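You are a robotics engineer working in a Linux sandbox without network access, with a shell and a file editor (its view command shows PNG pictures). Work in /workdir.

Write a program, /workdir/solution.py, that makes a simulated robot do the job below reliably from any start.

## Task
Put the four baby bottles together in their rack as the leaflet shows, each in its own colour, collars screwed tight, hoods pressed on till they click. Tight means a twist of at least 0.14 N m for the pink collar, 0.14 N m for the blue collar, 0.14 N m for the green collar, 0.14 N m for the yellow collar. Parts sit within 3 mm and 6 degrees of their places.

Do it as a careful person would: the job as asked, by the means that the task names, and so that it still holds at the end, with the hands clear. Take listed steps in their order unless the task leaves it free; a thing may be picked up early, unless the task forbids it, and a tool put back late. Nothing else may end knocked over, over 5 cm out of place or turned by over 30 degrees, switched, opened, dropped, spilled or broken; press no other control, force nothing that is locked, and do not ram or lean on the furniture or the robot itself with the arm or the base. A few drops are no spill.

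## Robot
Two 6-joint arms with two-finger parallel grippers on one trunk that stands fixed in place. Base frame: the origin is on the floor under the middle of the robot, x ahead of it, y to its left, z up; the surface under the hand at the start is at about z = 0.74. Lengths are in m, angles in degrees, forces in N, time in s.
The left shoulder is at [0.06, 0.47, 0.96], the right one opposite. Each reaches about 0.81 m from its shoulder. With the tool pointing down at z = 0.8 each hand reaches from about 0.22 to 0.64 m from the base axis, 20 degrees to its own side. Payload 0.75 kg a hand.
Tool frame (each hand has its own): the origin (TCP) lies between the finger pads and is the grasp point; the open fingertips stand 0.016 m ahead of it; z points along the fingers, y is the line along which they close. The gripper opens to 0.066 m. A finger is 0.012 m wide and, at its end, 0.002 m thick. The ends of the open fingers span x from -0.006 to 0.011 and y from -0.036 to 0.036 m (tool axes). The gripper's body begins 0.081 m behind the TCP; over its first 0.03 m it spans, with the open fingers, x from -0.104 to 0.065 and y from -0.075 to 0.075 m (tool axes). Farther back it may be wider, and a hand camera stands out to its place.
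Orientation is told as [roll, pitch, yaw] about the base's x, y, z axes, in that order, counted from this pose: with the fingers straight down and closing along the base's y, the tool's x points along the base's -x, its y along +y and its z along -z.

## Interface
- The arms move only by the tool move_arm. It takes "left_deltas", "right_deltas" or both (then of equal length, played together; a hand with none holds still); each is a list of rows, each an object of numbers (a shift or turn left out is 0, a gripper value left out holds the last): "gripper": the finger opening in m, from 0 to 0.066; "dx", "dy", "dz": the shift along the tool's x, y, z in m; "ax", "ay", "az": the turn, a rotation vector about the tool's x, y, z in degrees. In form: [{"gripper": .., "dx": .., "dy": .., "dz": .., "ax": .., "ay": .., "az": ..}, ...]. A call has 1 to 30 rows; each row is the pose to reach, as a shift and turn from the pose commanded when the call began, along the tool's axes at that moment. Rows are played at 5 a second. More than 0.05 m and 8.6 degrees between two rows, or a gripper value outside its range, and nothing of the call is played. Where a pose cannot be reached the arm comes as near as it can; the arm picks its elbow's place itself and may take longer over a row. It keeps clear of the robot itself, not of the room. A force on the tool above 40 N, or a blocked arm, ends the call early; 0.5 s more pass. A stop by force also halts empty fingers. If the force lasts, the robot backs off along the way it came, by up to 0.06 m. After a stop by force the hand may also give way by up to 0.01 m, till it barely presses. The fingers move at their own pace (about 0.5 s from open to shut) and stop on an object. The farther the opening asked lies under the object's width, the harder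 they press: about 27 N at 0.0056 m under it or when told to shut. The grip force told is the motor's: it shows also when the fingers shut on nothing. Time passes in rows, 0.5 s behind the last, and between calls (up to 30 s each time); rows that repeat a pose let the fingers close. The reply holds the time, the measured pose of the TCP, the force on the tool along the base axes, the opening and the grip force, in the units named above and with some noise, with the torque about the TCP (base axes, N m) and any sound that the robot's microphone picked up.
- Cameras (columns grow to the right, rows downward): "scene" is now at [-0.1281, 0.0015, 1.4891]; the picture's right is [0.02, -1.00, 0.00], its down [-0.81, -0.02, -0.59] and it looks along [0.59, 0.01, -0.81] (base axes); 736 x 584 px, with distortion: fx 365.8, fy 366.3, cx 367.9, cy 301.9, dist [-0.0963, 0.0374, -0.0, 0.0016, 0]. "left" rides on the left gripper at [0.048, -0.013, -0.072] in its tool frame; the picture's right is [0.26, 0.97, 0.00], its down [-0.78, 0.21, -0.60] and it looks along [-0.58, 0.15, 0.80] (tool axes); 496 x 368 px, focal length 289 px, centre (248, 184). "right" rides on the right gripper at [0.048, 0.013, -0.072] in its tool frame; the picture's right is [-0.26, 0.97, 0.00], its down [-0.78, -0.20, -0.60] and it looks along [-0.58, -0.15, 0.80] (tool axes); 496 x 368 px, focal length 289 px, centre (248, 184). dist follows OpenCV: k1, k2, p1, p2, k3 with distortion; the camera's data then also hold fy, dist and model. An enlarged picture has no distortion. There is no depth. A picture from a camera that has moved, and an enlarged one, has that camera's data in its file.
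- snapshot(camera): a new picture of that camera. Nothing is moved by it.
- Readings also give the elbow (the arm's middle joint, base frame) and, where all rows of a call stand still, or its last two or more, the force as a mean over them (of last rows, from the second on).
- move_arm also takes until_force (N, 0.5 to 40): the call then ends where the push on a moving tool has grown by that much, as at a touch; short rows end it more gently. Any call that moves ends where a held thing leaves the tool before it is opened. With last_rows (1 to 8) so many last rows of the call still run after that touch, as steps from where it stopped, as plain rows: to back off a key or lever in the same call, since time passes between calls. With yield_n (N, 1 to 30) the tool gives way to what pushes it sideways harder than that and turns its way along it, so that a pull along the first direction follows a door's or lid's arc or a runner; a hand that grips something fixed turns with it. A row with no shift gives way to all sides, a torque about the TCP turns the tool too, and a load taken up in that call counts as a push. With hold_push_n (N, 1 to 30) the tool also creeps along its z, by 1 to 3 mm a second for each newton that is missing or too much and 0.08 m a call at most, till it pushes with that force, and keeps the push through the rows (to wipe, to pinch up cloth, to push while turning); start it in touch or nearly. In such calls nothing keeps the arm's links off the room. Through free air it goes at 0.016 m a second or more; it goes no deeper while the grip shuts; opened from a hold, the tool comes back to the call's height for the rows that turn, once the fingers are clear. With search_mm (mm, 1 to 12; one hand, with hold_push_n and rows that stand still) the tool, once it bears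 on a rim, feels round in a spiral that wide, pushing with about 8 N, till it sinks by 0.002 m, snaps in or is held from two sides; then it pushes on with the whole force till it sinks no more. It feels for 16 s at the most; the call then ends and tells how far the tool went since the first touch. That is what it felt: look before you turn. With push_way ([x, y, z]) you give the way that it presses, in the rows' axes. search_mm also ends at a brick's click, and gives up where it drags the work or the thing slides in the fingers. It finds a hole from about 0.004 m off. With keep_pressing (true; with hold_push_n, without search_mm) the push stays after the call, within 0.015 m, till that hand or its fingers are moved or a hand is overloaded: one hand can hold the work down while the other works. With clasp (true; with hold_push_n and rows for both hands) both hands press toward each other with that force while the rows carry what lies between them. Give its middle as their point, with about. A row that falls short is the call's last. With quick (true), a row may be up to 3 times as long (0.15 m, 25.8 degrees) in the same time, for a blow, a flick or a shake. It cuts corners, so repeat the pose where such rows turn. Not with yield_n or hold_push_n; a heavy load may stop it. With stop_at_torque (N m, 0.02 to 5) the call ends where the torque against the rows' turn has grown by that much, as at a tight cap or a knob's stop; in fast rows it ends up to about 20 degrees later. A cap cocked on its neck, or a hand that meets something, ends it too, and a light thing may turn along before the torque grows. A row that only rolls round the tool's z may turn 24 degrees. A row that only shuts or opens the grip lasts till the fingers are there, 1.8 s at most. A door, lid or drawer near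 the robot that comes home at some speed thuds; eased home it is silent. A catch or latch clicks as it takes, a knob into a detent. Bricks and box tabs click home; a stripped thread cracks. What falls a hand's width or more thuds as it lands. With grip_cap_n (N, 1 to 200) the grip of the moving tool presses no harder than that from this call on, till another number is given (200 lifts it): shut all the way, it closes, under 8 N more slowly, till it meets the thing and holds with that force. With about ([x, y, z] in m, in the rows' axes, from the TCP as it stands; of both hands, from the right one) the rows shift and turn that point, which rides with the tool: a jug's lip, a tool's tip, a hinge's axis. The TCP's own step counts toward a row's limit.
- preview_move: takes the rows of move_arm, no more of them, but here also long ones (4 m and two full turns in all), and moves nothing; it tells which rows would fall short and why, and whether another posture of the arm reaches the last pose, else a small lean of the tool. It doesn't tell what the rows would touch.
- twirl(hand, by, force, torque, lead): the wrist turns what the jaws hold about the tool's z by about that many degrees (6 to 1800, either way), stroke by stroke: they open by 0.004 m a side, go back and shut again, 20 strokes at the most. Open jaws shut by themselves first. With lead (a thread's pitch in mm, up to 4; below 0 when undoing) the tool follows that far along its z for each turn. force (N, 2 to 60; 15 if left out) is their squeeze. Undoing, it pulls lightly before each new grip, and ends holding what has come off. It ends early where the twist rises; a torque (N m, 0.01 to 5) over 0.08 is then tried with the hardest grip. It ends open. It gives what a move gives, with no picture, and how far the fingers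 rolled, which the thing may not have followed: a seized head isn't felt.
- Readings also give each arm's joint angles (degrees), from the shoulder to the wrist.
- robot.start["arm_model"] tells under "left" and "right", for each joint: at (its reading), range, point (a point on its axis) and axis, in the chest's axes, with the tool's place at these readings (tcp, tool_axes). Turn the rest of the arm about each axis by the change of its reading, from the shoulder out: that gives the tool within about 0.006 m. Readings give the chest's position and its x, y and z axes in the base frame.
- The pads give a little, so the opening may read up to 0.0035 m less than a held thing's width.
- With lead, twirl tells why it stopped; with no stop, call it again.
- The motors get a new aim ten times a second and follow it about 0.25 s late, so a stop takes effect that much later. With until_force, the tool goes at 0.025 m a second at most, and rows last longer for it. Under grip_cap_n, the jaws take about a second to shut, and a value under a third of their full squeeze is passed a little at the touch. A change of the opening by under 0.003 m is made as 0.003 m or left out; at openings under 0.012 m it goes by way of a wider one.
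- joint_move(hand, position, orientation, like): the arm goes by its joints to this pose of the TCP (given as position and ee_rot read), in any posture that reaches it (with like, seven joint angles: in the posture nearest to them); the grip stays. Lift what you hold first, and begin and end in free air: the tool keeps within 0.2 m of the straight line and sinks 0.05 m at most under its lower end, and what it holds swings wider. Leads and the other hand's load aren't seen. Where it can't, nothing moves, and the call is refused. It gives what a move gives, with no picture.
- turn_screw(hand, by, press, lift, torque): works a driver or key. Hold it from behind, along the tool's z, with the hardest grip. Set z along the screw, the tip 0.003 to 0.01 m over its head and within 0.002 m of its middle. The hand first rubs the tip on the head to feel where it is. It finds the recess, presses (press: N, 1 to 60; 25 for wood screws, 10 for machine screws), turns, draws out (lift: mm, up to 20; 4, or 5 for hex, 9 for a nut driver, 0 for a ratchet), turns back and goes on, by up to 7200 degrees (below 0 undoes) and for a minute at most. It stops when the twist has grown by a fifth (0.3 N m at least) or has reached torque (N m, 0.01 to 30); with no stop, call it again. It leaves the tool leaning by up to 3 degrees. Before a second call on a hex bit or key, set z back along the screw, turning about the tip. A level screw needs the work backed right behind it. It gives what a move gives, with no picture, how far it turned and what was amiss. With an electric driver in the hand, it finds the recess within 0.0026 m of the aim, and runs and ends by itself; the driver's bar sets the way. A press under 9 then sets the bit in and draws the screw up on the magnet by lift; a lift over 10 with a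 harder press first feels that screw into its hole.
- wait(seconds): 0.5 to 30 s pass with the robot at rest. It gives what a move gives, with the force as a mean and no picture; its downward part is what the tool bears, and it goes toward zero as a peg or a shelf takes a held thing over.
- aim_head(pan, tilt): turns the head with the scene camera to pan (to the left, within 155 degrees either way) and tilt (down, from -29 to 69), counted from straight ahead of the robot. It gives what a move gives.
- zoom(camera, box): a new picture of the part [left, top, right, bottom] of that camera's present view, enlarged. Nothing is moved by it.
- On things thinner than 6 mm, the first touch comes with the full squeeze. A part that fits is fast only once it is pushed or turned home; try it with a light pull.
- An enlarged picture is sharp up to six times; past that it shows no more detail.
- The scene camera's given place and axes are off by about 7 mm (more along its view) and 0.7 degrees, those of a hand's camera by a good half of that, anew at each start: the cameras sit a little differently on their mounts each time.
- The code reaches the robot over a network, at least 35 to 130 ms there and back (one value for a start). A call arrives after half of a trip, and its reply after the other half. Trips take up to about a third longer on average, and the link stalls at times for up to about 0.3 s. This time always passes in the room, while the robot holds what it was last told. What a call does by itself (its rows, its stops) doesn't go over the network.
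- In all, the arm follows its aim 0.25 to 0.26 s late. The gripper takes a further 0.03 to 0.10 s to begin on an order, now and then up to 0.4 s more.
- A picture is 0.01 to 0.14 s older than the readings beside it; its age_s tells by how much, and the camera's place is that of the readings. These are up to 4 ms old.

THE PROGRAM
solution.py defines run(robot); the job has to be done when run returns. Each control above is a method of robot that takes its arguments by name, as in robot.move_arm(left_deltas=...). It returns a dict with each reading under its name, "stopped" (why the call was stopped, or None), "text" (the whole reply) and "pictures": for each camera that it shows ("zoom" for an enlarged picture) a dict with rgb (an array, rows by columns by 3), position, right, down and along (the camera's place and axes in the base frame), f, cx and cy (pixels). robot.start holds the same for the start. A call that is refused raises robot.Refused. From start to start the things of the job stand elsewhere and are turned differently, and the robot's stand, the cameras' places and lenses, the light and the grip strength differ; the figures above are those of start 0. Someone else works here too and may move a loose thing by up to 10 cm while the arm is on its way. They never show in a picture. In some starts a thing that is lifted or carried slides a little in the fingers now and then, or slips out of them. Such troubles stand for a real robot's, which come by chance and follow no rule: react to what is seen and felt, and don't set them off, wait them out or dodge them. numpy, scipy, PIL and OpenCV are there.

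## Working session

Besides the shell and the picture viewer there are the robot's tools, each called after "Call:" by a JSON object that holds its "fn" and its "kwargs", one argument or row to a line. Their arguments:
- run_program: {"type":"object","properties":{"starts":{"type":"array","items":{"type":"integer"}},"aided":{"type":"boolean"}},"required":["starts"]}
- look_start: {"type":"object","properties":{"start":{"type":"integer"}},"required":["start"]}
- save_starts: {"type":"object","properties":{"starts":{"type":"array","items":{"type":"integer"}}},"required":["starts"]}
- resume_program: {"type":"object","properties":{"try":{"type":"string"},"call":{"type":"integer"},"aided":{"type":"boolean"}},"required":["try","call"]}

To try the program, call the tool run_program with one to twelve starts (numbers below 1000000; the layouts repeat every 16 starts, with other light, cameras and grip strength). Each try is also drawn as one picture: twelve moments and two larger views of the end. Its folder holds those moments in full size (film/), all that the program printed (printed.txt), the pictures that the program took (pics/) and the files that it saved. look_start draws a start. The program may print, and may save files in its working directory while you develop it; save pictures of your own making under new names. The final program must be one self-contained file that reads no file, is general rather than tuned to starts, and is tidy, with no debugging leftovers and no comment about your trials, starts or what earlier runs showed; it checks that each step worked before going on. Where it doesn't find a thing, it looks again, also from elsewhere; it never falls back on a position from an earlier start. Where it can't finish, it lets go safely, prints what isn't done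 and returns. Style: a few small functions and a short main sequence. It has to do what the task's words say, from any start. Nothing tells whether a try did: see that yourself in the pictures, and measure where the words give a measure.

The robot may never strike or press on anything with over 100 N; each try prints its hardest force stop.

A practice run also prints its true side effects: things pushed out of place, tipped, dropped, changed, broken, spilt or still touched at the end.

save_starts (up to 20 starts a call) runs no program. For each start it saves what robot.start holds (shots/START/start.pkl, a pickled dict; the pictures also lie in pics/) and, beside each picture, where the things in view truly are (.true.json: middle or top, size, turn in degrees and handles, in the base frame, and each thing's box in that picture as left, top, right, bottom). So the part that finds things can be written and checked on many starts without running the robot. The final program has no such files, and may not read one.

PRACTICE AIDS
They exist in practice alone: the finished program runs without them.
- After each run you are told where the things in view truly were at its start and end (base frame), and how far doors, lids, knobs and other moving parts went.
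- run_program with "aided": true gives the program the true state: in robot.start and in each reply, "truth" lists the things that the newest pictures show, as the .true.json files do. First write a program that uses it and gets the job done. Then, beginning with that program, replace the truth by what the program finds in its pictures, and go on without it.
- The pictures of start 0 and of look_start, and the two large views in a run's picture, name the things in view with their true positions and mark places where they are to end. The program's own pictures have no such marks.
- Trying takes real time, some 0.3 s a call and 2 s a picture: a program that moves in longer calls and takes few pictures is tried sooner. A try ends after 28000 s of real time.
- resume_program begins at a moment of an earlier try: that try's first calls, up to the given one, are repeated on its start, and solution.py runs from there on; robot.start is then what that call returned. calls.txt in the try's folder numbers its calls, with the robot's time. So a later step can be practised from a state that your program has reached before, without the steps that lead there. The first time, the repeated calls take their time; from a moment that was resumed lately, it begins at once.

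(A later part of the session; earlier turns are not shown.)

```bash
cd /workdir && cat src/e_survey.py src/f_plan.py src/g_bench.py
```

```text
# ---------------------------------------------------------------- finding the parts

FLOOR = TABLE + 0.003
RING_FOOT = TABLE + 0.0095
ALL_PARTS = [(kind, c) for kind in ('ring', 'bottle', 'collar', 'hood') for c in COLOURS] + [('vent', 'vent'), ('teat', 'teat')] * 4


def table_edge(view, behind):
    """The x at which the table top ends toward the robot, going from a point on it."""
    xs, ys = np.arange(behind[0], 0.15, -0.002), behind[1] + np.linspace(-0.06, 0.06, 13)
    strip = sample(view.smooth, view.pixel(np.array([[(x, y, TABLE) for y in ys] for x in xs])))
    change = np.median(np.linalg.norm(tint(strip[6:]) - tint(strip[:-6]), axis=2), axis=1)
    return xs[6 + np.argmax(change > 0.4 * change.max())]


def patches(view, colour, known, span):
    """For each patch of the colour within a span of x that no known part covers, a grid of pixels over it."""
    mask = (view.like(colour) > 0.55).astype(np.uint8)
    for part in known:
        if alike(part.colour, colour):
            points, normals = part.shape.contour(part.pose.into(view.pose.p), 0.006)
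            cv2.fillConvexPoly(mask, cv2.convexHull(view.pixel(part.pose.out(points + 0.003 * normals)).astype(np.int32)), 0)
    mask = cv2.morphologyEx(mask, cv2.MORPH_OPEN, np.ones((3, 3)))
    for left, top, width, height, area in cv2.connectedComponentsWithStats(mask)[2][1:]:
        middle = view.on_level(np.array([[left + width / 2, top + height / 2]]), FLOOR + 0.03)[0]
        mm = view.scale(middle) / 1000
        if 200 < area / mm ** 2 < 20000 and span[0] - 0.02 < middle[0] < span[1] + 0.05:
            yield np.mgrid[left:left + width:2.5 * mm, top:top + height:2.5 * mm].reshape(2, -1).T


def stances(kind, usual):
    """How a part of this kind may rest: the lean of its axis and the z of its middle."""
    rests = [(lean, FLOOR + height) for lean, height in SHAPES[kind].rests()]
    if kind == 'ring':
        return [(0, RING_FOOT + SHAPES[kind].height / 2)]
    if kind == 'vent':
        return [(0, rests[0][1] + 0.011)] + rests[:2 if usual else None]
    return rests[:1 if usual else None]


def guesses(view, kind, colour, pixels, usual, known):
    """The parts of this kind that might make a patch, each with its match and its weight of evidence."""
    for lean, z in stances(kind, usual):
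        places, found = view.on_level(pixels, z), []
        for yaw in range(0, 360 if 0 < lean < 179 else 1, 15):
            part = Part(kind, colour, Pose(places.mean(0), turn(UP * yaw) @ turn([0, lean, 0])))
            part = part.shifted(places.mean(0) - part.middle)
            scores = match(view, part, places - part.middle)
            found.append((scores.max(), part.shifted(places[scores.argmax()] - part.middle)))
        score, part = max(found, key=lambda f: f[0])
        if score > 0.3:
            shift, score = seek(view, [part], 0.002, known)
            part = part.shifted(shift)
            outline = view.pixel(part.outline(view.pose.p, known)[0]).astype(np.float32)
            if len(outline):
                yield part, score, (score - (0.6 if lean else 0.5)) * cv2.arcLength(cv2.convexHull(outline), True) / view.scale(part.middle), view


def same_thing(a, b, eye):
    """Whether two finds take the same place, or stem from the same patch of colour."""
    apart, both = norm(a.middle - b.middle), a.shape.radius + b.shape.radius
    aside = norm(np.cross(unit(a.bulk - eye), b.bulk - eye))
    return apart < 0.45 * both or alike(a.colour, b.colour) and (apart < 0.65 * both or aside < 0.42 * both)


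def find_parts(views, wanted, known, span):
    """Finds the wanted parts: first the clear ones as they usually stand or lie, then the rest, and last those
    so far back that they may be drawings on the leaflet."""
    wanted, found = list(wanted), []
    for usual, least, back in ((True, 0.8, 0.06), (True, 0.68, 0.06), (False, 0.55, 0.06), (True, 0.7, 0), (False, 0.42, 0.06)):
        options = []
        for view, colour in itertools.product(views, sorted({c for _, c in wanted})):
            kinds = sorted({k for k, c in wanted if c == colour})
            for pixels, kind in itertools.product(patches(view, colour, known + found, span), kinds):
                options += guesses(view, kind, colour, pixels, usual, known + found)
        for part, score, _, view in sorted(options, key=lambda option: -option[2]):
            fresh = not any(same_thing(part, other, view.pose.p) for other in known + found)
            if fresh and score > least and (part.kind, part.colour) in wanted and span[0] < part.middle[0] < span[1] - back:
                wanted.remove((part.kind, part.colour))
                found.append(part)
    return found


def find_holders(view, span):
    """The empty vent holders, each told by its dark bore in a white rim."""
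    grey = view.smooth.mean(2)
    mm = view.scale(view.on_level(view.size[None] / 2, FLOOR)[0]) / 1000
    rim = cv2.morphologyEx(grey, cv2.MORPH_CLOSE, cv2.getStructuringElement(cv2.MORPH_ELLIPSE, (int(6 * mm) * 2 + 1,) * 2))
    _, _, boxes, middles = cv2.connectedComponentsWithStats((grey < 0.55 * rim).astype(np.uint8))
    found = []
    for (_, _, width, height, area), middle in zip(boxes[1:], middles[1:]):
        top = view.on_level(middle[None], FLOOR + SHAPES['holder'].height)[0]
        ring = sample(view.smooth, view.pixel(top + 0.006 * turn(np.outer(range(0, 360, 45), UP))[:, 0])[None])[0]
        white = np.linalg.norm(tint(ring), axis=1).max() < 0.2 and ring.mean(1).min() > 0.7 * rim[int(middle[1]), int(middle[0])]
        if white and 15 < area / mm ** 2 < 80 and max(width, height) < 13 * mm and span[0] < top[0] < span[1]:
            found.append(Part('holder', None, Pose(top - UP * SHAPES['holder'].height)))
    return found


# ---------------------------------------------------------------- choosing grasps and ways

PAD = np.array([0.0025, 0, 0.010])
TIP_CORNERS = np.array([[0.0092, 0, 0.016], [-0.0042, 0, 0.016]])
SPINS = [Pose([0, 0, 0], turn(UP * angle)) for angle in range(0, 360, 15)]
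Grip = namedtuple('Grip', 'width height force')
FROM_ABOVE = dict(bottle=Grip(0.0376, 0.084, 12), vent=Grip(0.0144, 0.0475, 9), teat=Grip(0.0296, 0.005, 6),
                  collar=Grip(0.0528, 0.003, 16), hood=Grip(0.05, 0.022, 9))  # height: of the fingertips
FROM_ANY_SIDE = dict(bottle=[(Grip(0.051, 0.04, 12), 60, 120)], teat=[(Grip(0.0366, 0.001, 7), 70, 130)],
                     vent=[(Grip(0.0076, 0.018, 12), 70, 130), (Grip(0.037, 0.044, 9), 60, 130)],
                     collar=[(Grip(0.0528, 0.006, 16), 80, 180)], hood=[(Grip(0.052, 0.01, 9), 70, 180)])  # of the pads
SQUASH = dict(teat=np.array([1.05, 0.88, 1.03]))  # how a part gives in the fingers, which close along y
Plan = namedtuple('Plan', 'cost arm part grip grasp colour')


def tool_on(height, tilt, tips=True):
    """The tool's pose in a part's axes: leaning off the axis by tilt, the fingertips or the pads at a height."""
    R = turn([0, -tilt, 0]) @ DOWNWARD
    return Pose(UP * (height - tips * ((TIP_CORNERS - PAD) @ R[2]).min()) - R @ PAD, R)


def all_round(frame, tool):
    return [frame @ spin @ tool for spin in SPINS]


def spread_for(grip):
    return min(grip.width + 0.014, OPEN)


def gripper_points(arm, opening):
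    """Points on the fingers, the body and the camera, in the tool's axes; the fingertips come first."""
    fingers = [(PAD[0] + i * (0.0075 + 0.17 * s), side * (opening / 2 + j * (0.002 + 0.25 * s)), 0.016 - s)
               for s in (0, 0.008, 0.016, 0.025, 0.035, 0.05, 0.065, 0.08) for i in (-1, 0, 1) for j in (0, 1) for side in (-1, 1)]
    body = list(itertools.product(np.linspace(-0.104, 0.065, 9), np.linspace(-0.075, 0.075, 8), [-0.081]))
    wrist = list(itertools.product((-0.06, 0, 0.06), (-0.06, 0, 0.06), (-0.13, -0.2)))
    return np.vstack([fingers, body, wrist, arm.mount.p + 0.018 * np.vstack([np.eye(3), -np.eye(3)])])


def pose_costs(arm, poses, opening, things, wall=np.inf, lift=0.05):
    """How poor each pose is: stretched, twisted, or near to things, the table or whatever stands behind a wall."""
    R, p = np.array([pose.R for pose in poses]), np.array([pose.p for pose in poses])
    way = p + R @ WRIST - arm.shoulder
    stretch = np.maximum(np.linalg.norm(way, axis=1), np.linalg.norm(way + UP * lift, axis=1))
    twist = np.degrees(np.arccos(np.clip((R[:, :2, 1] * unit(way[:, 1::-1] * [-1, 1])).sum(1), -1, 1)))
    costs = np.where(stretch < REACH, np.maximum(stretch - 0.57, 0) * 200 + twist * 0.03, np.inf)
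    columns = np.vstack([[[9, 9, 0, 0]]] + [t.columns() for t in things if norm((t.middle - p.mean(0))[:2]) < 0.26])
    local = gripper_points(arm, opening)
    for i in np.flatnonzero(costs < np.inf):
        points = poses[i].out(local)
        aside = np.linalg.norm(points[:, None, :2] - columns[:, :2], axis=2) - columns[:, 2]
        room = min(np.maximum(aside, points[:, 2:] - columns[:, 3]).min(), points[48:, 2].min() - FLOOR - 0.008,
                   (wall + 0.2 * (points[:, 2] - TABLE) - points[:, 0]).min(), 4 * (points[:, 2].min() - FLOOR) + 0.008)
        costs[i] += max(0.014 - room, 0) * 800 + 40 * (room < 0.001)
    return costs


def cheapest(arm, poses, costs):
    """The cheapest of the poses that the arm can take, with its cost."""
    for i in np.argsort(costs)[:30]:
        if costs[i] < np.inf and arm.posture(poses[i]) is not None:
            return costs[i], poses[i]
    return np.inf, None


def carried_points(arm):
    points = gripper_points(arm, arm.width)
    if arm.held:
        r, z = arm.held.shape.skin.T
        points = np.vstack([points] + [arm.held.pose.out(spin.out(np.c_[r, 0 * r, z])) for spin in SPINS[::3]])
    return points


def travel(arm, goal, things, opening=None):
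    """Goes up, across above all things, and down to the goal."""
    top, points = max([thing.columns()[:, 3].max() for thing in things], default=0.9), carried_points(arm)
    stops = [arm.within_reach(pose.shifted(UP * max(top + 0.025 - pose.out(points)[:, 2].min(), 0))) for pose in (arm.pose, goal)]
    short = norm(goal.p - arm.pose.p) < 0.045 and norm(turn_of(goal.R @ arm.pose.R.T)) < 20
    arm.parked = False
    if arm.move(*([] if short else stops), arm.within_reach(goal), grip=opening)['stopped']:
        raise Trouble(f'the {arm.side} arm was stopped on its way')


def viewpoint(arm, pose, part):
    """The pose, drawn back till the part lies well inside the hand camera's picture."""
    for _ in range(25):
        _, down, along = (pose @ arm.eye()).into(part.bulk)
        if down - part.shape.radius > -0.42 * along or pose.p[0] < 0.27:
            break
        pose = pose.shifted(unit(pose.R[:, 0] * [1, 1, 0]) * 0.01)
    return arm.within_reach(pose)


def park(arm, things):
    if not arm.parked:
        travel(arm, arm.facing(np.array([0.3, np.sign(arm.shoulder[1]) * 0.55, 1.04])), things)
    arm.parked = True


# ---------------------------------------------------------------- what stands where

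class Bench:
    """The loose parts, the vent holders, and for each colour the stack that has grown on its ring."""

    def __init__(self, rig):
        self.rig, self.loose, self.holders, self.stacks = rig, [], [], {}
        self.edge, self.askew, self.decoys, self.origin, self.done = 0.2, [], [], None, set()

    def carrier(self):
        return next((arm for arm in self.rig.arms if arm.held), None)

    def find(self, kind, colours):
        """The loose parts of this kind that fit one of these stacks; those that sit askew on a stack come first."""
        return [part for part in self.askew or self.loose if part.kind == kind and part.colour in (kind, *colours)]

    def replace(self, part, found):
        self.loose, self.askew = ([found if other is part else other for other in parts if found or other is not part]
                                  for parts in (self.loose, self.askew))

    def things(self, *but):
        return [t for t in self.loose + self.holders + sum(self.stacks.values(), []) if not any(t is b for b in but)]

    @property
    def span(self):
        return self.edge, self.edge + 0.42

    @property
    def rack(self):
        """The pose of the rack's middle, at the rings' foot."""
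        feet = np.array([stack[0].pose.p for stack in self.stacks.values()])
        spokes = (feet - feet.mean(0)) @ [1, 1j, 0]
        return Pose(feet.mean(0), turn(UP * np.angle(-(spokes ** 4).sum(), deg=True) / 4))

    def place_rack(self, pose):
        rack = self.rack
        for colour, stack in self.stacks.items():
            foot = pose.out(np.sign(rack.into(stack[0].pose.p)) * [0.045, 0.045, 0])
            self.stacks[colour] = [part.shifted(foot - stack[0].pose.p) for part in stack]

    def wall(self, part):
        """The x behind which the leaflet may stand."""
        return max(self.edge + 0.35, part.middle[0] + 0.035)

    def go(self, arm, goal, opening=None):
        park(self.rig.other(arm), self.things())
        travel(arm, goal, self.things(), opening)

    def overview(self):
        for arm in self.rig.arms:
            park(arm, self.things())
        return [self.rig.look(np.array([0.48, y, 0.77]), 0.48) for y in (0.03, 0.36, -0.35)]

    def find_rack(self):
        for _ in range(3):
            view = self.overview()[0]
            rings = find_parts([view], ALL_PARTS[:4], [], (0.25, 0.75))
            if len(rings) == 4 and all(abs(norm(r.middle - np.mean([r.middle for r in rings], 0)) - 0.0636) < 0.008 for r in rings):
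                self.stacks = {ring.colour: [ring] for ring in rings}
                return view
        raise Trouble('the rack is not to be seen')

    def follow_rack(self, view):
        """Finds the stacks again if they no longer stand where they stood."""
        parts = sum(self.stacks.values(), [])
        if len(parts) == 4:
            self.find_rack()
        elif seek(view, parts, 0.004)[1] < 0.5:
            shift = seek(view, parts, 0.11)[0]
            for colour, stack in self.stacks.items():
                stack = [part.shifted(shift) for part in stack]
                shift_more = seek(view, stack, 0.02)[0]
                self.stacks[colour] = [part.shifted(shift_more) for part in stack]
            self.askew = []
        self.place_rack(self.rack)

    def survey(self):
        views, wanted = self.overview(), list(ALL_PARTS)
        self.follow_rack(views[0])
        known = sum(self.stacks.values(), self.askew)
        for part in known + [arm.held for arm in self.rig.arms if arm.held]:
            wanted.remove((part.kind, part.colour))
        self.loose = find_parts(views, wanted, known + self.decoys, self.span) + self.askew
        self.holders = [holder for view in views[::2] for holder in find_holders(view, self.span)]
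        note('survey', views, self.things(), len(self.loose), 'of', len(wanted), len(self.holders))
        return views


def sightings(view, marks, radius, hiders=()):
    """Where the marks' middles lie in the camera's axes: (index, place, weight matrix) for each clear one."""
    shown = [mark for mark in marks if view.shows(view.pixel(mark.middle), 0)]
    shift = seek(view, shown, radius, hiders)[0] if shown else np.zeros(3)
    marks, found = [mark.shifted(shift) for mark in marks], []
    for index, mark in enumerate(marks):
        if view.shows(view.pixel(mark.middle), 5):
            others = [*hiders, *(m for m in marks if m is not mark)]
            shift, score = seek(view, [mark], 0.002 + radius / 4, others)
            part, share, information = fit([view], mark.shifted(shift), [10, 10, 10, 0.01, 0.01], others)
            if score > 0.45 and share > 0.55:
                noise = np.linalg.inv(information[:3, :3]) * 4 + dict(bottle=1.5, hood=0.8).get(part.kind, 0.3) ** 2 * np.eye(3)
                found.append((index, view.pose.into(part.middle), np.linalg.cholesky(np.linalg.inv(noise)).T @ view.pose.R))
    return found


def fingertips(arm, views):
    """The upper corners of the open fingers: where they are on the tool, and where its camera shows them."""
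    lens, grey, found = views[0].seen_from(arm.eye()), np.sort([view.rgb.max(2) for view in views], 0)[-2].astype(np.uint8), []
    for side in (-1, 1):
        corner = TIP_CORNERS[0] + [0, side * OPEN / 2, 0]
        pixel, *along_edges = lens.pixel(corner + np.array([[0, 0, 0], [-0.01, 0, 0], [0.002, side * 0.004, -0.01]]))
        left, top = (pixel - 35).astype(int)
        dark = cv2.threshold(grey[top:top + 70, left:left + 70], 0, 1, cv2.THRESH_BINARY_INV + cv2.THRESH_OTSU)[1]
        _, labels, boxes, _ = cv2.connectedComponentsWithStats(dark)
        points = np.argwhere(labels == 1 + boxes[1:, 4].argmax())[:, ::-1] + [left, top]
        found.append((corner, points[np.argsort(points @ unit(pixel - along_edges).sum(0))[-2:]].mean(0)))
    return lens, *map(np.array, zip(*found))


def adjust(rig, marks, seen, tips):
    """Finds the errors of the arms and the head, and the marks' places, that explain all sightings."""
    guess = np.r_[rig.left.errors, rig.right.errors, rig.errors, np.ravel([mark.middle * 1000 for mark in marks])]
    spread = np.r_[Arm.SPREAD, Arm.SPREAD, 5, 5, 8, 0.5, 0.5, 0.5]
    levels = 1000 * np.array([stances(mark.kind, True)[0][1] for mark in marks])
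    leeway = np.array([0.5 if mark.kind == 'ring' else 2 for mark in marks])

    def misses(x):
        errors, middles = {rig.left: x[:14], rig.right: x[14:28]}, x[34:].reshape(-1, 3)
        out = [x[:34] / spread, (middles[:, 2] - levels) / leeway, (x[34:] - guess[34:]) / 30]
        for view, found in seen:
            arm = view.arm
            eye = arm.real(view.q, errors[arm])[0] @ arm.eye(errors[arm]) if arm else rig.eye(x[28:34])
            out += [weight @ (eye.into(middles[i] / 1000) - place) * 1000 for i, place, weight in found]
        for arm, (lens, corners, pixels) in tips.items():
            out += list((lens.seen_from(arm.eye(errors[arm])).pixel(corners) - pixels) / 0.3)
        return np.concatenate(out)

    x = guess
    for _ in range(3):
        r = misses(x)
        x = x + robust_step(np.array([misses(x + 0.01 * e) - r for e in np.eye(len(x))]).T / 0.01, r)
    rig.left.errors, rig.right.errors, rig.errors = x[:14], x[14:28], x[28:34]
    note('adjust', None, None, [len(f) for _, f in seen], np.percentile(abs(misses(x)[34 + 4 * len(marks):]), [50, 90, 100]), x[28:34], misses(x)[-8:] * 0.3)
    return [mark.shifted(middle / 1000 - mark.middle) for mark, middle in zip(marks, x[34:].reshape(-1, 3))]


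def calibrate(bench):
    """Looks at the parts from many poses, to learn how far the arms' and cameras' readings are off."""
    rig, views = bench.rig, bench.survey()
    rings = [stack[0] for stack in bench.stacks.values()]
    marks = rings + [part for part in bench.loose if part.kind != 'vent' and part.pose.lean < 1]
    seen = [(view, sightings(view, marks, 0.003)) for view in views]
    rack, tips = bench.rack.p, {}
    for arm in rig.arms:
        own = np.mean([mark.middle for mark in marks if (mark.middle[1] - rack[1]) * arm.shoulder[1] > 0], 0)
        for count, (point, reach, z, tilt, roll) in enumerate((
                (rack, 0.52, 0.95, 0, 0), (rack, 0.58, 0.9, 15, 0), (rack, 0.54, 0.91, 0, 80), (rack, 0.54, 0.91, 0, -80),
                (own, 0.5, 0.94, 0, -90), (own, 0.42, 0.94, 0, 0), (own, 0.5, 0.94, 0, 90), (own, 0.44, 0.93, 25, 0))):
            way = (point - arm.shoulder) * [1, 1, 0]
            point = arm.shoulder * [1, 1, 0] + unit(way) * min(norm(way), reach) + UP * z
            bench.go(arm, arm.facing(np.minimum(point, [bench.edge + 0.26, 9, 9]), tilt, roll=roll), OPEN)
            view = arm.look()
            seen.append((view, sightings(view, marks, 0.06 if count < 2 else 0.03)))
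            note('cal', view, marks, len(seen[-1][1]))
            if count == 7:
                tips[arm] = fingertips(arm, [view for view, _ in seen[-8:]])
            if count in (0, 1, 3, 7):
                marks = adjust(rig, marks, seen, tips)
        if sum(len(found) > 0 for view, found in seen if view.arm is arm) < 5:
            raise Trouble(f'the {arm.side} hand\'s camera makes out too few parts')


def look_round(bench):
    """Finds the rack, the table's edge and the parts, before and after the calibration."""
    rig = bench.rig
    rig.call('aim_head', pan=0, tilt=48)
    rig.head = rig.robot.snapshot(camera='scene')['pictures']['scene']
    for step in (calibrate, Bench.survey):
        view = bench.find_rack()
        middles = np.array([stack[0].middle for stack in bench.stacks.values()])
        bench.edge = table_edge(view, (middles[:, 0].min() - 0.055, middles[:, 1].mean()))
        step(bench)
    bench.edge = max(bench.edge, min(part.middle[0] for part in bench.loose) - 0.1)
```

```bash
cd /workdir && cat src/h_handle.py
```

```text
# ---------------------------------------------------------------- picking up

SEATS = dict(bottle=-0.0005, vent=0.0553, teat=0.045, collar=-0.0078, hood=0.0145)  # above the foot of the part below


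def seat_of(bench, kind, colour):
    return Pose(bench.stacks[colour][-1].pose.p + UP * SEATS[kind])


def put_costs(bench, arm, kind, colour, tool):
    poses = all_round(seat_of(bench, kind, colour), tool)
    return poses, pose_costs(arm, poses, spread_for(FROM_ABOVE[kind]), bench.things(*bench.stacks[colour]))


def upright_plans(bench, arm, parts, colours):
    """Plans that take a standing part from above and put it in place with the same grasp."""
    kind = parts[0].kind
    grip = FROM_ABOVE[kind]
    for tilt in range(0, 46, 5):
        tool = tool_on(grip.height, tilt)
        puts = {colour: put_costs(bench, arm, kind, colour, tool)[1].min() for colour in colours}
        for part in parts:
            colour = min((c for c in colours if part.colour in (c, kind)), key=puts.get)
            poses = all_round(part.pose, tool)
            costs = pose_costs(arm, poses, spread_for(grip), bench.things(part), bench.wall(part))
            costs += puts[colour] + 0.12 * abs(tilt - 12)
            yield from (Plan(cost, arm, part, grip, pose, colour) for cost, pose in zip(costs, poses))


def fallen_plans(bench, arm, parts):
    """Plans that take a part from any side, to hand it over."""
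    for part in parts:
        for grip, least, most in FROM_ANY_SIDE[part.kind]:
            poses = [pose for tilt in range(least, most + 1, 10) for sign in (1, -1)
                     for pose in all_round(part.pose, tool_on(grip.height, sign * tilt, False)) if pose.lean > 130]
            if poses:
                costs = pose_costs(arm, poses, spread_for(grip), bench.things(part), bench.wall(part))
                yield from (Plan(cost + 20 + 0.1 * (180 - pose.lean) + 15 * abs(pose.R[2, 1]), arm, part, grip, pose, None)
                            for cost, pose in zip(costs, poses))


def best_plan(bench, parts, colours):
    plans = []
    for arm in bench.rig.arms:
        near = [part for part in parts if norm(part.middle - arm.shoulder) < 0.8]
        standing = [part for part in near if part.pose.lean < 35]
        plans += upright_plans(bench, arm, standing, colours) if standing else []
        plans += fallen_plans(bench, arm, [part for part in near if part.pose.lean >= 35])
    for plan in sorted(plans, key=lambda plan: plan.cost)[:60]:
        if plan.cost < np.inf and plan.arm.posture(plan.grasp) is not None:
            return plan
    raise Trouble(f'there is no way to take the {parts[0]}')


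def examine(bench, plan):
    """Looks at the part from above its grasp, and gives it as it is found there."""
    arm, part = plan.arm, plan.part
    top = max(part.columns()[:, 3].max(), FLOOR + 0.065)
    bench.go(arm, viewpoint(arm, plan.grasp.shifted(UP * (top + 0.02 - plan.grasp.out(TIP_CORNERS)[:, 2].min())), part), OPEN)
    view, others = arm.look(), bench.things(part)
    pixels = view.pixel(part.bulk + np.array(list(itertools.product(np.arange(-0.03, 0.03, 0.0025), repeat=2))) @ np.eye(3)[:2])
    shift, score = seek(view, [part], 0.012, others)
    options = [(part.shifted(shift), score, 0)]
    if part.kind == 'vent' and part.middle[2] < 0.8 or part.pose.lean > 35:
        options += [guess[:3] for guess in guesses(view, part.kind, part.colour, pixels, part.kind == 'vent', others)]
    fits = [fit([view], found, [5, 5, 2.5, 8, 4] if found.pose.lean > 1 else [5, 5, 2, 0.1, 0.1], others)[:2] + (score,)
            for found, score, _ in options]
    found, share, score = max(fits, key=lambda f: f[1] + f[2])
    note('examine', view, found, ' '.join(f'({f[0].pose.lean:.0f} {f[0].pose.p[2]:.3f} {f[1]:.2f} {f[2]:.2f})' for f in fits), (found.middle - part.middle) * 1000)
    if score < 0.45 or share < 0.4:
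        bench.replace(part, None)
        bench.decoys.append(part)
        raise Trouble(f'the {part} is not where it was')
    bench.replace(part, found)
    return found


def take_hold(arm, part, grip, grasp, back, others=()):
    """Comes in to the grasp from this far back, with a last look on the way; shuts the fingers and checks the width."""
    arm.move(grasp.shifted(back))
    arm.grip(spread_for(grip), grip_cap_n=200)
    found, share, _ = fit([arm.look()], part, [1.5, 1.5, 1, 0.3, 0.3], others)
    note('last', arm.view, found, round(share, 2), (found.bulk - part.bulk) * 1000, arm.width)
    if share < 0.25:
        raise Trouble(f'the {part} is no longer there')
    grasp = grasp.shifted(found.bulk - part.bulk)
    arm.settle(grasp.shifted(back), 0.0015, 3)
    arm.move(grasp, step=0.008)
    arm.settle(grasp, 0.0015, 2)
    note('at', None, None, (arm.pose.p - grasp.p) * 1000, arm.force)
    arm.grip(0, grip_cap_n=grip.force)
    if not -0.0055 - 0.002 * (part.kind in SQUASH) < arm.width - grip.width < (-0.0015 if part.kind in SQUASH else 0.005):
        width = arm.width
        arm.grip(spread_for(grip))
        arm.move(grasp.shifted(back), step=0.01)
        raise Trouble(f'the fingers shut to {width} m, not well on the {part}')
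    held = arm.pose.inv() @ found.pose
    held = held @ Pose([0, 0, 0], turn(UP * (heading(held.R[1]) - 90)))
    held = held.shifted([0, -held.out(UP * grip.height)[1], 0])
    arm.held, arm.held_width = Part(part.kind, part.colour, held, SQUASH.get(part.kind, 1.)), arm.width


def held_from_above(arm):
    return arm.held.pose.axis[2] < -0.6


def check_hold(arm, others):
    """Looks how the part sits in the fingers, as it may have slid."""
    view, part = arm.look(), arm.load
    found, share, _ = fit([view], part, [1, 0.4, 1, 0.3, 0.4], others, axes=part.pose.R)
    slid = part.shifted(seek(view, [part], 0.012, others, part.pose.R.T[::2])[0])
    slid, better, _ = fit([view], slid, [3, 0.6, 4, 0.6, 5], others, (7, 5, 3, 2, 1.5, 1.5), part, part.pose.R)
    note('hold', view, found, round(share, 2), part.pose.R.T @ (found.pose.p - part.pose.p) * 1000, round(better, 2), part.pose.R.T @ (slid.pose.p - part.pose.p) * 1000, turn_of(slid.pose.R @ part.pose.R.T) @ part.pose.R, arm.width)
    arm.held = part.at(arm.pose.inv() @ (slid if better > share + 0.1 else found).pose)
    return view


def take(bench, parts, colours):
    """Picks up the handiest of the parts. Gives the arm that holds it."""
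    plan = best_plan(bench, parts, colours)
    for _ in range(3):
        before = plan
        part = examine(bench, plan)
        plan = best_plan(bench, [part], colours)
        note('plan', None, part, plan.arm.side, round(plan.cost, 1), round(180 - plan.grasp.lean), plan.grip.width, plan.colour)
        if plan.arm is before.arm and norm(plan.grasp.p - before.grasp.p) < 0.012 and norm(turn_of(plan.grasp.R @ before.grasp.R.T)) < 35:
            break
    arm, grip, grasp = plan.arm, plan.grip, plan.grasp
    clear = max(part.shape.height - grip.height, 0) + 0.008
    back = part.pose.axis * clear if plan.colour else -grasp.axis * 0.03
    if plan.arm is not before.arm or norm(turn_of(grasp.R @ arm.pose.R.T)) > 35:
        bench.go(arm, grasp.shifted(back + UP * 0.02))
    elif arm.pose.p[2] > grasp.p[2] + back[2] + 0.02:
        arm.move(arm.within_reach(grasp.shifted(back * [1, 1, 0] + UP * (arm.pose.p[2] - grasp.p[2]))))
    take_hold(arm, part, grip, grasp, back, bench.things(part))
    bench.replace(part, None)
    bench.origin = part.pose
    if part.in_holder:
        bench.holders.append(Part('holder', None, Pose([*part.pose.p[:2], FLOOR])))
    arm.move(arm.within_reach(arm.pose.shifted(UP * 0.05)), step=0.012)
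    check_hold(arm, bench.things())
    return arm


def meeting(bench, giver, taker, colours):
    """Poses of both hands in free air in which the taker gets the part from above its top."""
    kind, options = giver.held.kind, []
    grip, mine = FROM_ABOVE[kind], giver.held.pose.inv()
    giver_points = cKDTree(mine.out(gripper_points(giver, giver.width)))
    frames = [Pose([0.36, 0, 1.0], turn([-np.sign(taker.shoulder[1]) * lean, 0, 0])) for lean in (0, 25, 50, 75, 100)]
    for tilt in (10, 20, 30, -20, -30):
        tool = tool_on(grip.height, tilt)
        put = min(put_costs(bench, taker, kind, c, tool)[1].min() for c in colours if giver.held.colour in (c, kind))
        points = np.vstack([tool.out(gripper_points(taker, opening)) for opening in (grip.width, spread_for(grip))])
        room = np.array([giver_points.query(spin.out(points))[0].min() for spin in SPINS])
        bodies = np.array([giver_points.query(spin.out(points[points[:, 2] > points[:, 2].min() + 0.05]))[0].min() for spin in SPINS])
        tight = np.maximum(0.01 - room, 0) * 2000 + np.maximum(0.035 - bodies, 0) * 600 + put + 0.1 * abs(tilt - 15)
        for frame in frames:
            gives, takes = all_round(frame, mine), all_round(frame, tool)
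            a, b = (pose_costs(arm, poses, 0.03, [], lift=0) + [12 * (1 + pose.axis[2]) + 8 * pose.axis[1] * np.sign(arm.shoulder[1])
                                                               for pose in poses] for arm, poses in ((giver, gives), (taker, takes)))
            options += [(a[i] + b[j] + tight[j - i], gives[i], takes[j], (SPINS[j - i] @ tool))
                        for i in range(len(SPINS)) for j in range(len(SPINS))]
    for cost, give, get, tool in sorted(options, key=lambda option: option[0])[:200]:
        if cost < np.inf and giver.posture(give) is not None and taker.posture(get) is not None:
            note('meeting', None, giver.held, round(cost, 1), giver.posture(give), taker.posture(get))
            return give, tool
    raise Trouble(f'the hands cannot pass the {giver.held}')


def hand_over(bench, giver, colours):
    """Passes a part that was picked up lying to the other hand. Gives that arm."""
    taker, grip = bench.rig.other(giver), FROM_ABOVE[giver.held.kind]
    give, tool = meeting(bench, giver, taker, colours)
    bench.go(giver, give)
    check_hold(giver, [])
    part = giver.load
    back = part.pose.axis * (part.shape.height - grip.height + 0.012)
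    travel(taker, (part.pose @ tool).shifted(back + part.pose.axis * 0.07), bench.things(), OPEN)
    views = []
    for extra in (0.03, 0):
        taker.move((part.pose @ tool).shifted(back + part.pose.axis * extra), step=0.015)
        views.append(taker.look())
        shift, score = seek(views[-1], [part], 0.012, (), part.pose.R.T[:2])
        part, share, _ = fit(views, part.shifted(shift), [5, 5, 5, 5, 5])
        note('offered', views[-1], part, round(share, 2), (part.pose.p - giver.load.pose.p) * 1000, turn_of(part.pose.R @ giver.load.pose.R.T))
    if share < 0.4:
        raise Trouble(f'the {taker.side} hand does not make out the {part}')
    take_hold(taker, part, grip, part.pose @ tool, back)
    giver.held = None
    giver.grip(min(giver.width + 0.014, OPEN))
    giver.move(giver.pose.shifted(-giver.pose.axis * 0.06), step=0.012)
    away = np.sign(giver.shoulder[1]) * np.array([0, 0.1, 0])
    giver.move(giver.within_reach(giver.pose.shifted(away)))
    park(giver, bench.things())
    check_hold(taker, [])
    return taker


# ---------------------------------------------------------------- putting in place

def locate(bench, view, colour, others=()):
    """Puts the rack's place right from a picture, and then that of one stack's top part."""
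    bench.place_rack(bench.rack.shifted(UP * (RING_FOOT - bench.rack.p[2])))
    rack, marks = bench.rack, [part for stack in bench.stacks.values() for part in stack[:-1][:1] + stack[-1:]]
    found = sightings(view, marks, 0.014, [*bench.things(*marks), *others])
    if len(found) < 2 and not any(marks[i] is bench.stacks[colour][-1] for i, _, _ in found):
        note('locate', view, marks, 'lost')
        raise Trouble('the rack is not where it was')
    J, r = [np.diag([0.1, 0.1, 0.4, 0.5])], [np.zeros(4)]
    for i, place, weight in found:
        J.append(weight @ view.pose.R.T @ np.c_[np.eye(3), np.radians(np.cross(UP, marks[i].middle - rack.p)) * 1000])
        r.append(weight @ (view.pose.into(marks[i].middle) - place) * 1000)
    *shift, yaw = robust_step(np.vstack(J), np.concatenate(r))
    bench.place_rack(rack.turned(turn(UP * yaw), rack.p).shifted(np.array(shift) / 1000))
    top = bench.stacks[colour][-1]
    leeway = 0.3 if top.kind in ('ring', 'bottle') else 1.5
    found_top, share, _ = fit([view], top, [leeway, leeway, 0.5, 0.1, 0.1], [*bench.things(top), *others])
    note('locate', view, found_top, [marks[i].kind[0] for i, _, _ in found], np.array([*shift, yaw]), round(share, 2), (found_top.pose.p - top.pose.p) * 1000)
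    if share > 0.4 and leeway > 1:
        bench.stacks[colour][-1] = top.shifted((found_top.pose.p - top.pose.p) * [1, 1, 0])


def side_view(arm, pose, target):
    """A pose near this one from which the target shows past the fingers and what they hold."""
    def worth(option):
        eye = option @ arm.eye()
        points = target.outline(eye.p, [arm.held.at(option @ arm.held.pose)])[0]
        shown = arm.view.sees(arm.view.seen_from(eye).pixel(points)[None]).sum() if len(points) else 0
        return shown / (len(target.outline(eye.p)[0]) + 1) - 2.5 * norm(option.p - pose.p)
    return max((viewpoint(arm, pose.shifted(pose.R @ [x, y, 0] * [1, 1, 0]), target)
                for x in (0, 0.03, 0.06) for y in (-0.07, -0.05, -0.03, 0, 0.03, 0.05, 0.07)), key=worth)


def put(bench, arm, colours):
    """Sets the held part on the stack where it belongs."""
    kind = arm.held.kind

    def aim(colour):
        poses, costs = put_costs(bench, arm, kind, colour, arm.held.pose.inv())
        return (*cheapest(arm, poses, costs + [0.5 * (norm(turn_of(p.R @ arm.pose.R.T)) > 10) for p in poses]), colour)

    cost, pose, colour = min((aim(c) for c in colours if arm.held.colour in (c, kind)), key=lambda a: a[0])
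    if pose is None:
        raise Trouble(f'the {arm.held} cannot be brought to its place')
    seat = seat_of(bench, kind, colour)
    clear = max(part.columns()[:, 3].max() for part in bench.stacks[colour]) - seat.p[2] + 0.006
    top = max(thing.columns()[:, 3].max() for thing in bench.things() if norm((thing.middle - seat.p)[:2]) < 0.25)
    bench.go(arm, side_view(arm, pose.shifted(UP * (top + 0.015 - seat.p[2])), bench.stacks[colour][-1]))
    view = check_hold(arm, bench.things())
    locate(bench, view, colour, [arm.load])
    seat, pose = seat_of(bench, kind, colour), aim(colour)[1]
    if pose is None:
        raise Trouble(f'the {arm.held} cannot be brought to its place')
    arm.move(arm.within_reach(pose.shifted(UP * (arm.pose.p[2] - pose.p[2]))), pose.shifted(UP * clear), step=0.02)
    arm.settle(pose.shifted(UP * clear), 0.0008, 4, arm.held.pose.p)
    note('above', None, None, (arm.load.pose.p - seat.p) * 1000)
    lower(arm, pose, seat, clear)
    let_go(arm, max(SHAPES[kind].height - FROM_ABOVE[kind].height, 0.02) + 0.015)
    if not check_seat(bench, arm, kind, colour):
        raise Trouble(f'the {kind} does not sit on the {colour} stack')


def lower(arm, pose, seat, clear):
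    """Lowers the held part till it bears; if it hangs on a rim, rocks it in."""
    arm.move(pose, step=0.005)
    arm.move(pose, pose, push=3)
    note('down', arm.look(), arm.load, (arm.load.pose.p - seat.p) * 1000, arm.force)
    for radius in (0.002, 0.004):
        if arm.load.pose.p[2] - seat.p[2] > 0.004:
            arm.move(*[pose.shifted(spin.out(np.array([radius, 0, 0]))) for spin in SPINS[::2]], pose, push=2)
            note('rocked', None, arm.load, (arm.load.pose.p - seat.p) * 1000, arm.force)
    if arm.load.pose.p[2] - seat.p[2] > 0.005:
        arm.move(pose.shifted(UP * clear), step=0.01)
        raise Trouble(f'the {arm.held} does not go down')


def let_go(arm, rise, opening=None):
    pose = arm.pose
    arm.move(pose, pose)
    arm.held = None
    arm.grip(opening or min(arm.width + 0.014, OPEN))
    arm.move(arm.within_reach(pose.shifted(UP * rise)), step=0.012)


def set_down(bench, arm):
    """Sets the held part down where it was taken, or else behind the rack."""
    spots = [bench.origin.p, bench.rack.p + [0.135, np.sign(arm.shoulder[1]) * 0.04, 0]]
    places = [Pose([*spot[:2], FLOOR + 0.002]) for spot in spots] if held_from_above(arm) else [bench.origin]
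    for place in places[-1:] if bench.origin.p[2] > FLOOR + 0.005 else places:
        poses = all_round(place, arm.held.pose.inv())
        cost, pose = cheapest(arm, poses, pose_costs(arm, poses, arm.width + 0.014, bench.things()))
        if cost < 60:
            bench.go(arm, pose.shifted(UP * 0.06))
            arm.move(pose, step=0.008)
            return let_go(arm, 0.06)
    raise Trouble(f'there is no place to set the {arm.held} down')


def leaning(part):
    """The ways a part may sit askew."""
    pivot = part.bulk if part.kind == 'vent' else part.pose.p
    return [part.at(part.pose.turned(turn(spin.R[:, 0] * lean), pivot).shifted(UP * lean * 0.00012))
            for lean in dict(vent=(10, 20), teat=(13, 26), collar=(10,)).get(part.kind, ()) for spin in SPINS[::2]]


def check_seat(bench, arm, kind, colour):
    """Looks whether such a part sits well on the stack; in doubt, from a second side. One that sits askew counts as loose."""
    part, others, views = Part(kind, kind if kind in TINTS else colour, seat_of(bench, kind, colour)), bench.things(), []
    pose = arm.pose.shifted(UP * 0.01)
    for yaw in (0, 50 * np.sign(arm.shoulder[1])):
        arm.move(viewpoint(arm, pose.turned(turn(UP * yaw), pose.p), part), grip=OPEN)
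        views.append(arm.look())
        shift = seek(views[0], [part], 0.003, others)[0]
        seated, share, _ = fit(views, part.shifted(shift), [2, 2, 1.5] + [1.5 if leaning(part) else 0.1] * 2, others, prior=part)
        options = sorted(((option, *seek(views[0], [option], 0.003, others)) for option in leaning(part)), key=lambda o: -o[2])
        found, most = max([(seated, share + 0.1)] + [fit(views, option.shifted(shift), [3, 3, 3, 5, 5], others)[:2]
                                                     for option, shift, _ in options[:2]], key=lambda f: f[1])
        well = found.pose.lean < 7 and norm(found.bulk - part.bulk) < 0.006
        note('seat', views[-1], found, round(share, 2), round(most, 2), (found.bulk - part.bulk) * 1000, round(found.pose.lean, 1))
        if well and most > 0.7:
            break
    if well and most > 0.4:
        bench.stacks[colour].append(part)
    elif most > 0.5:
        bench.askew.append(found)
    return well and most > 0.4
```

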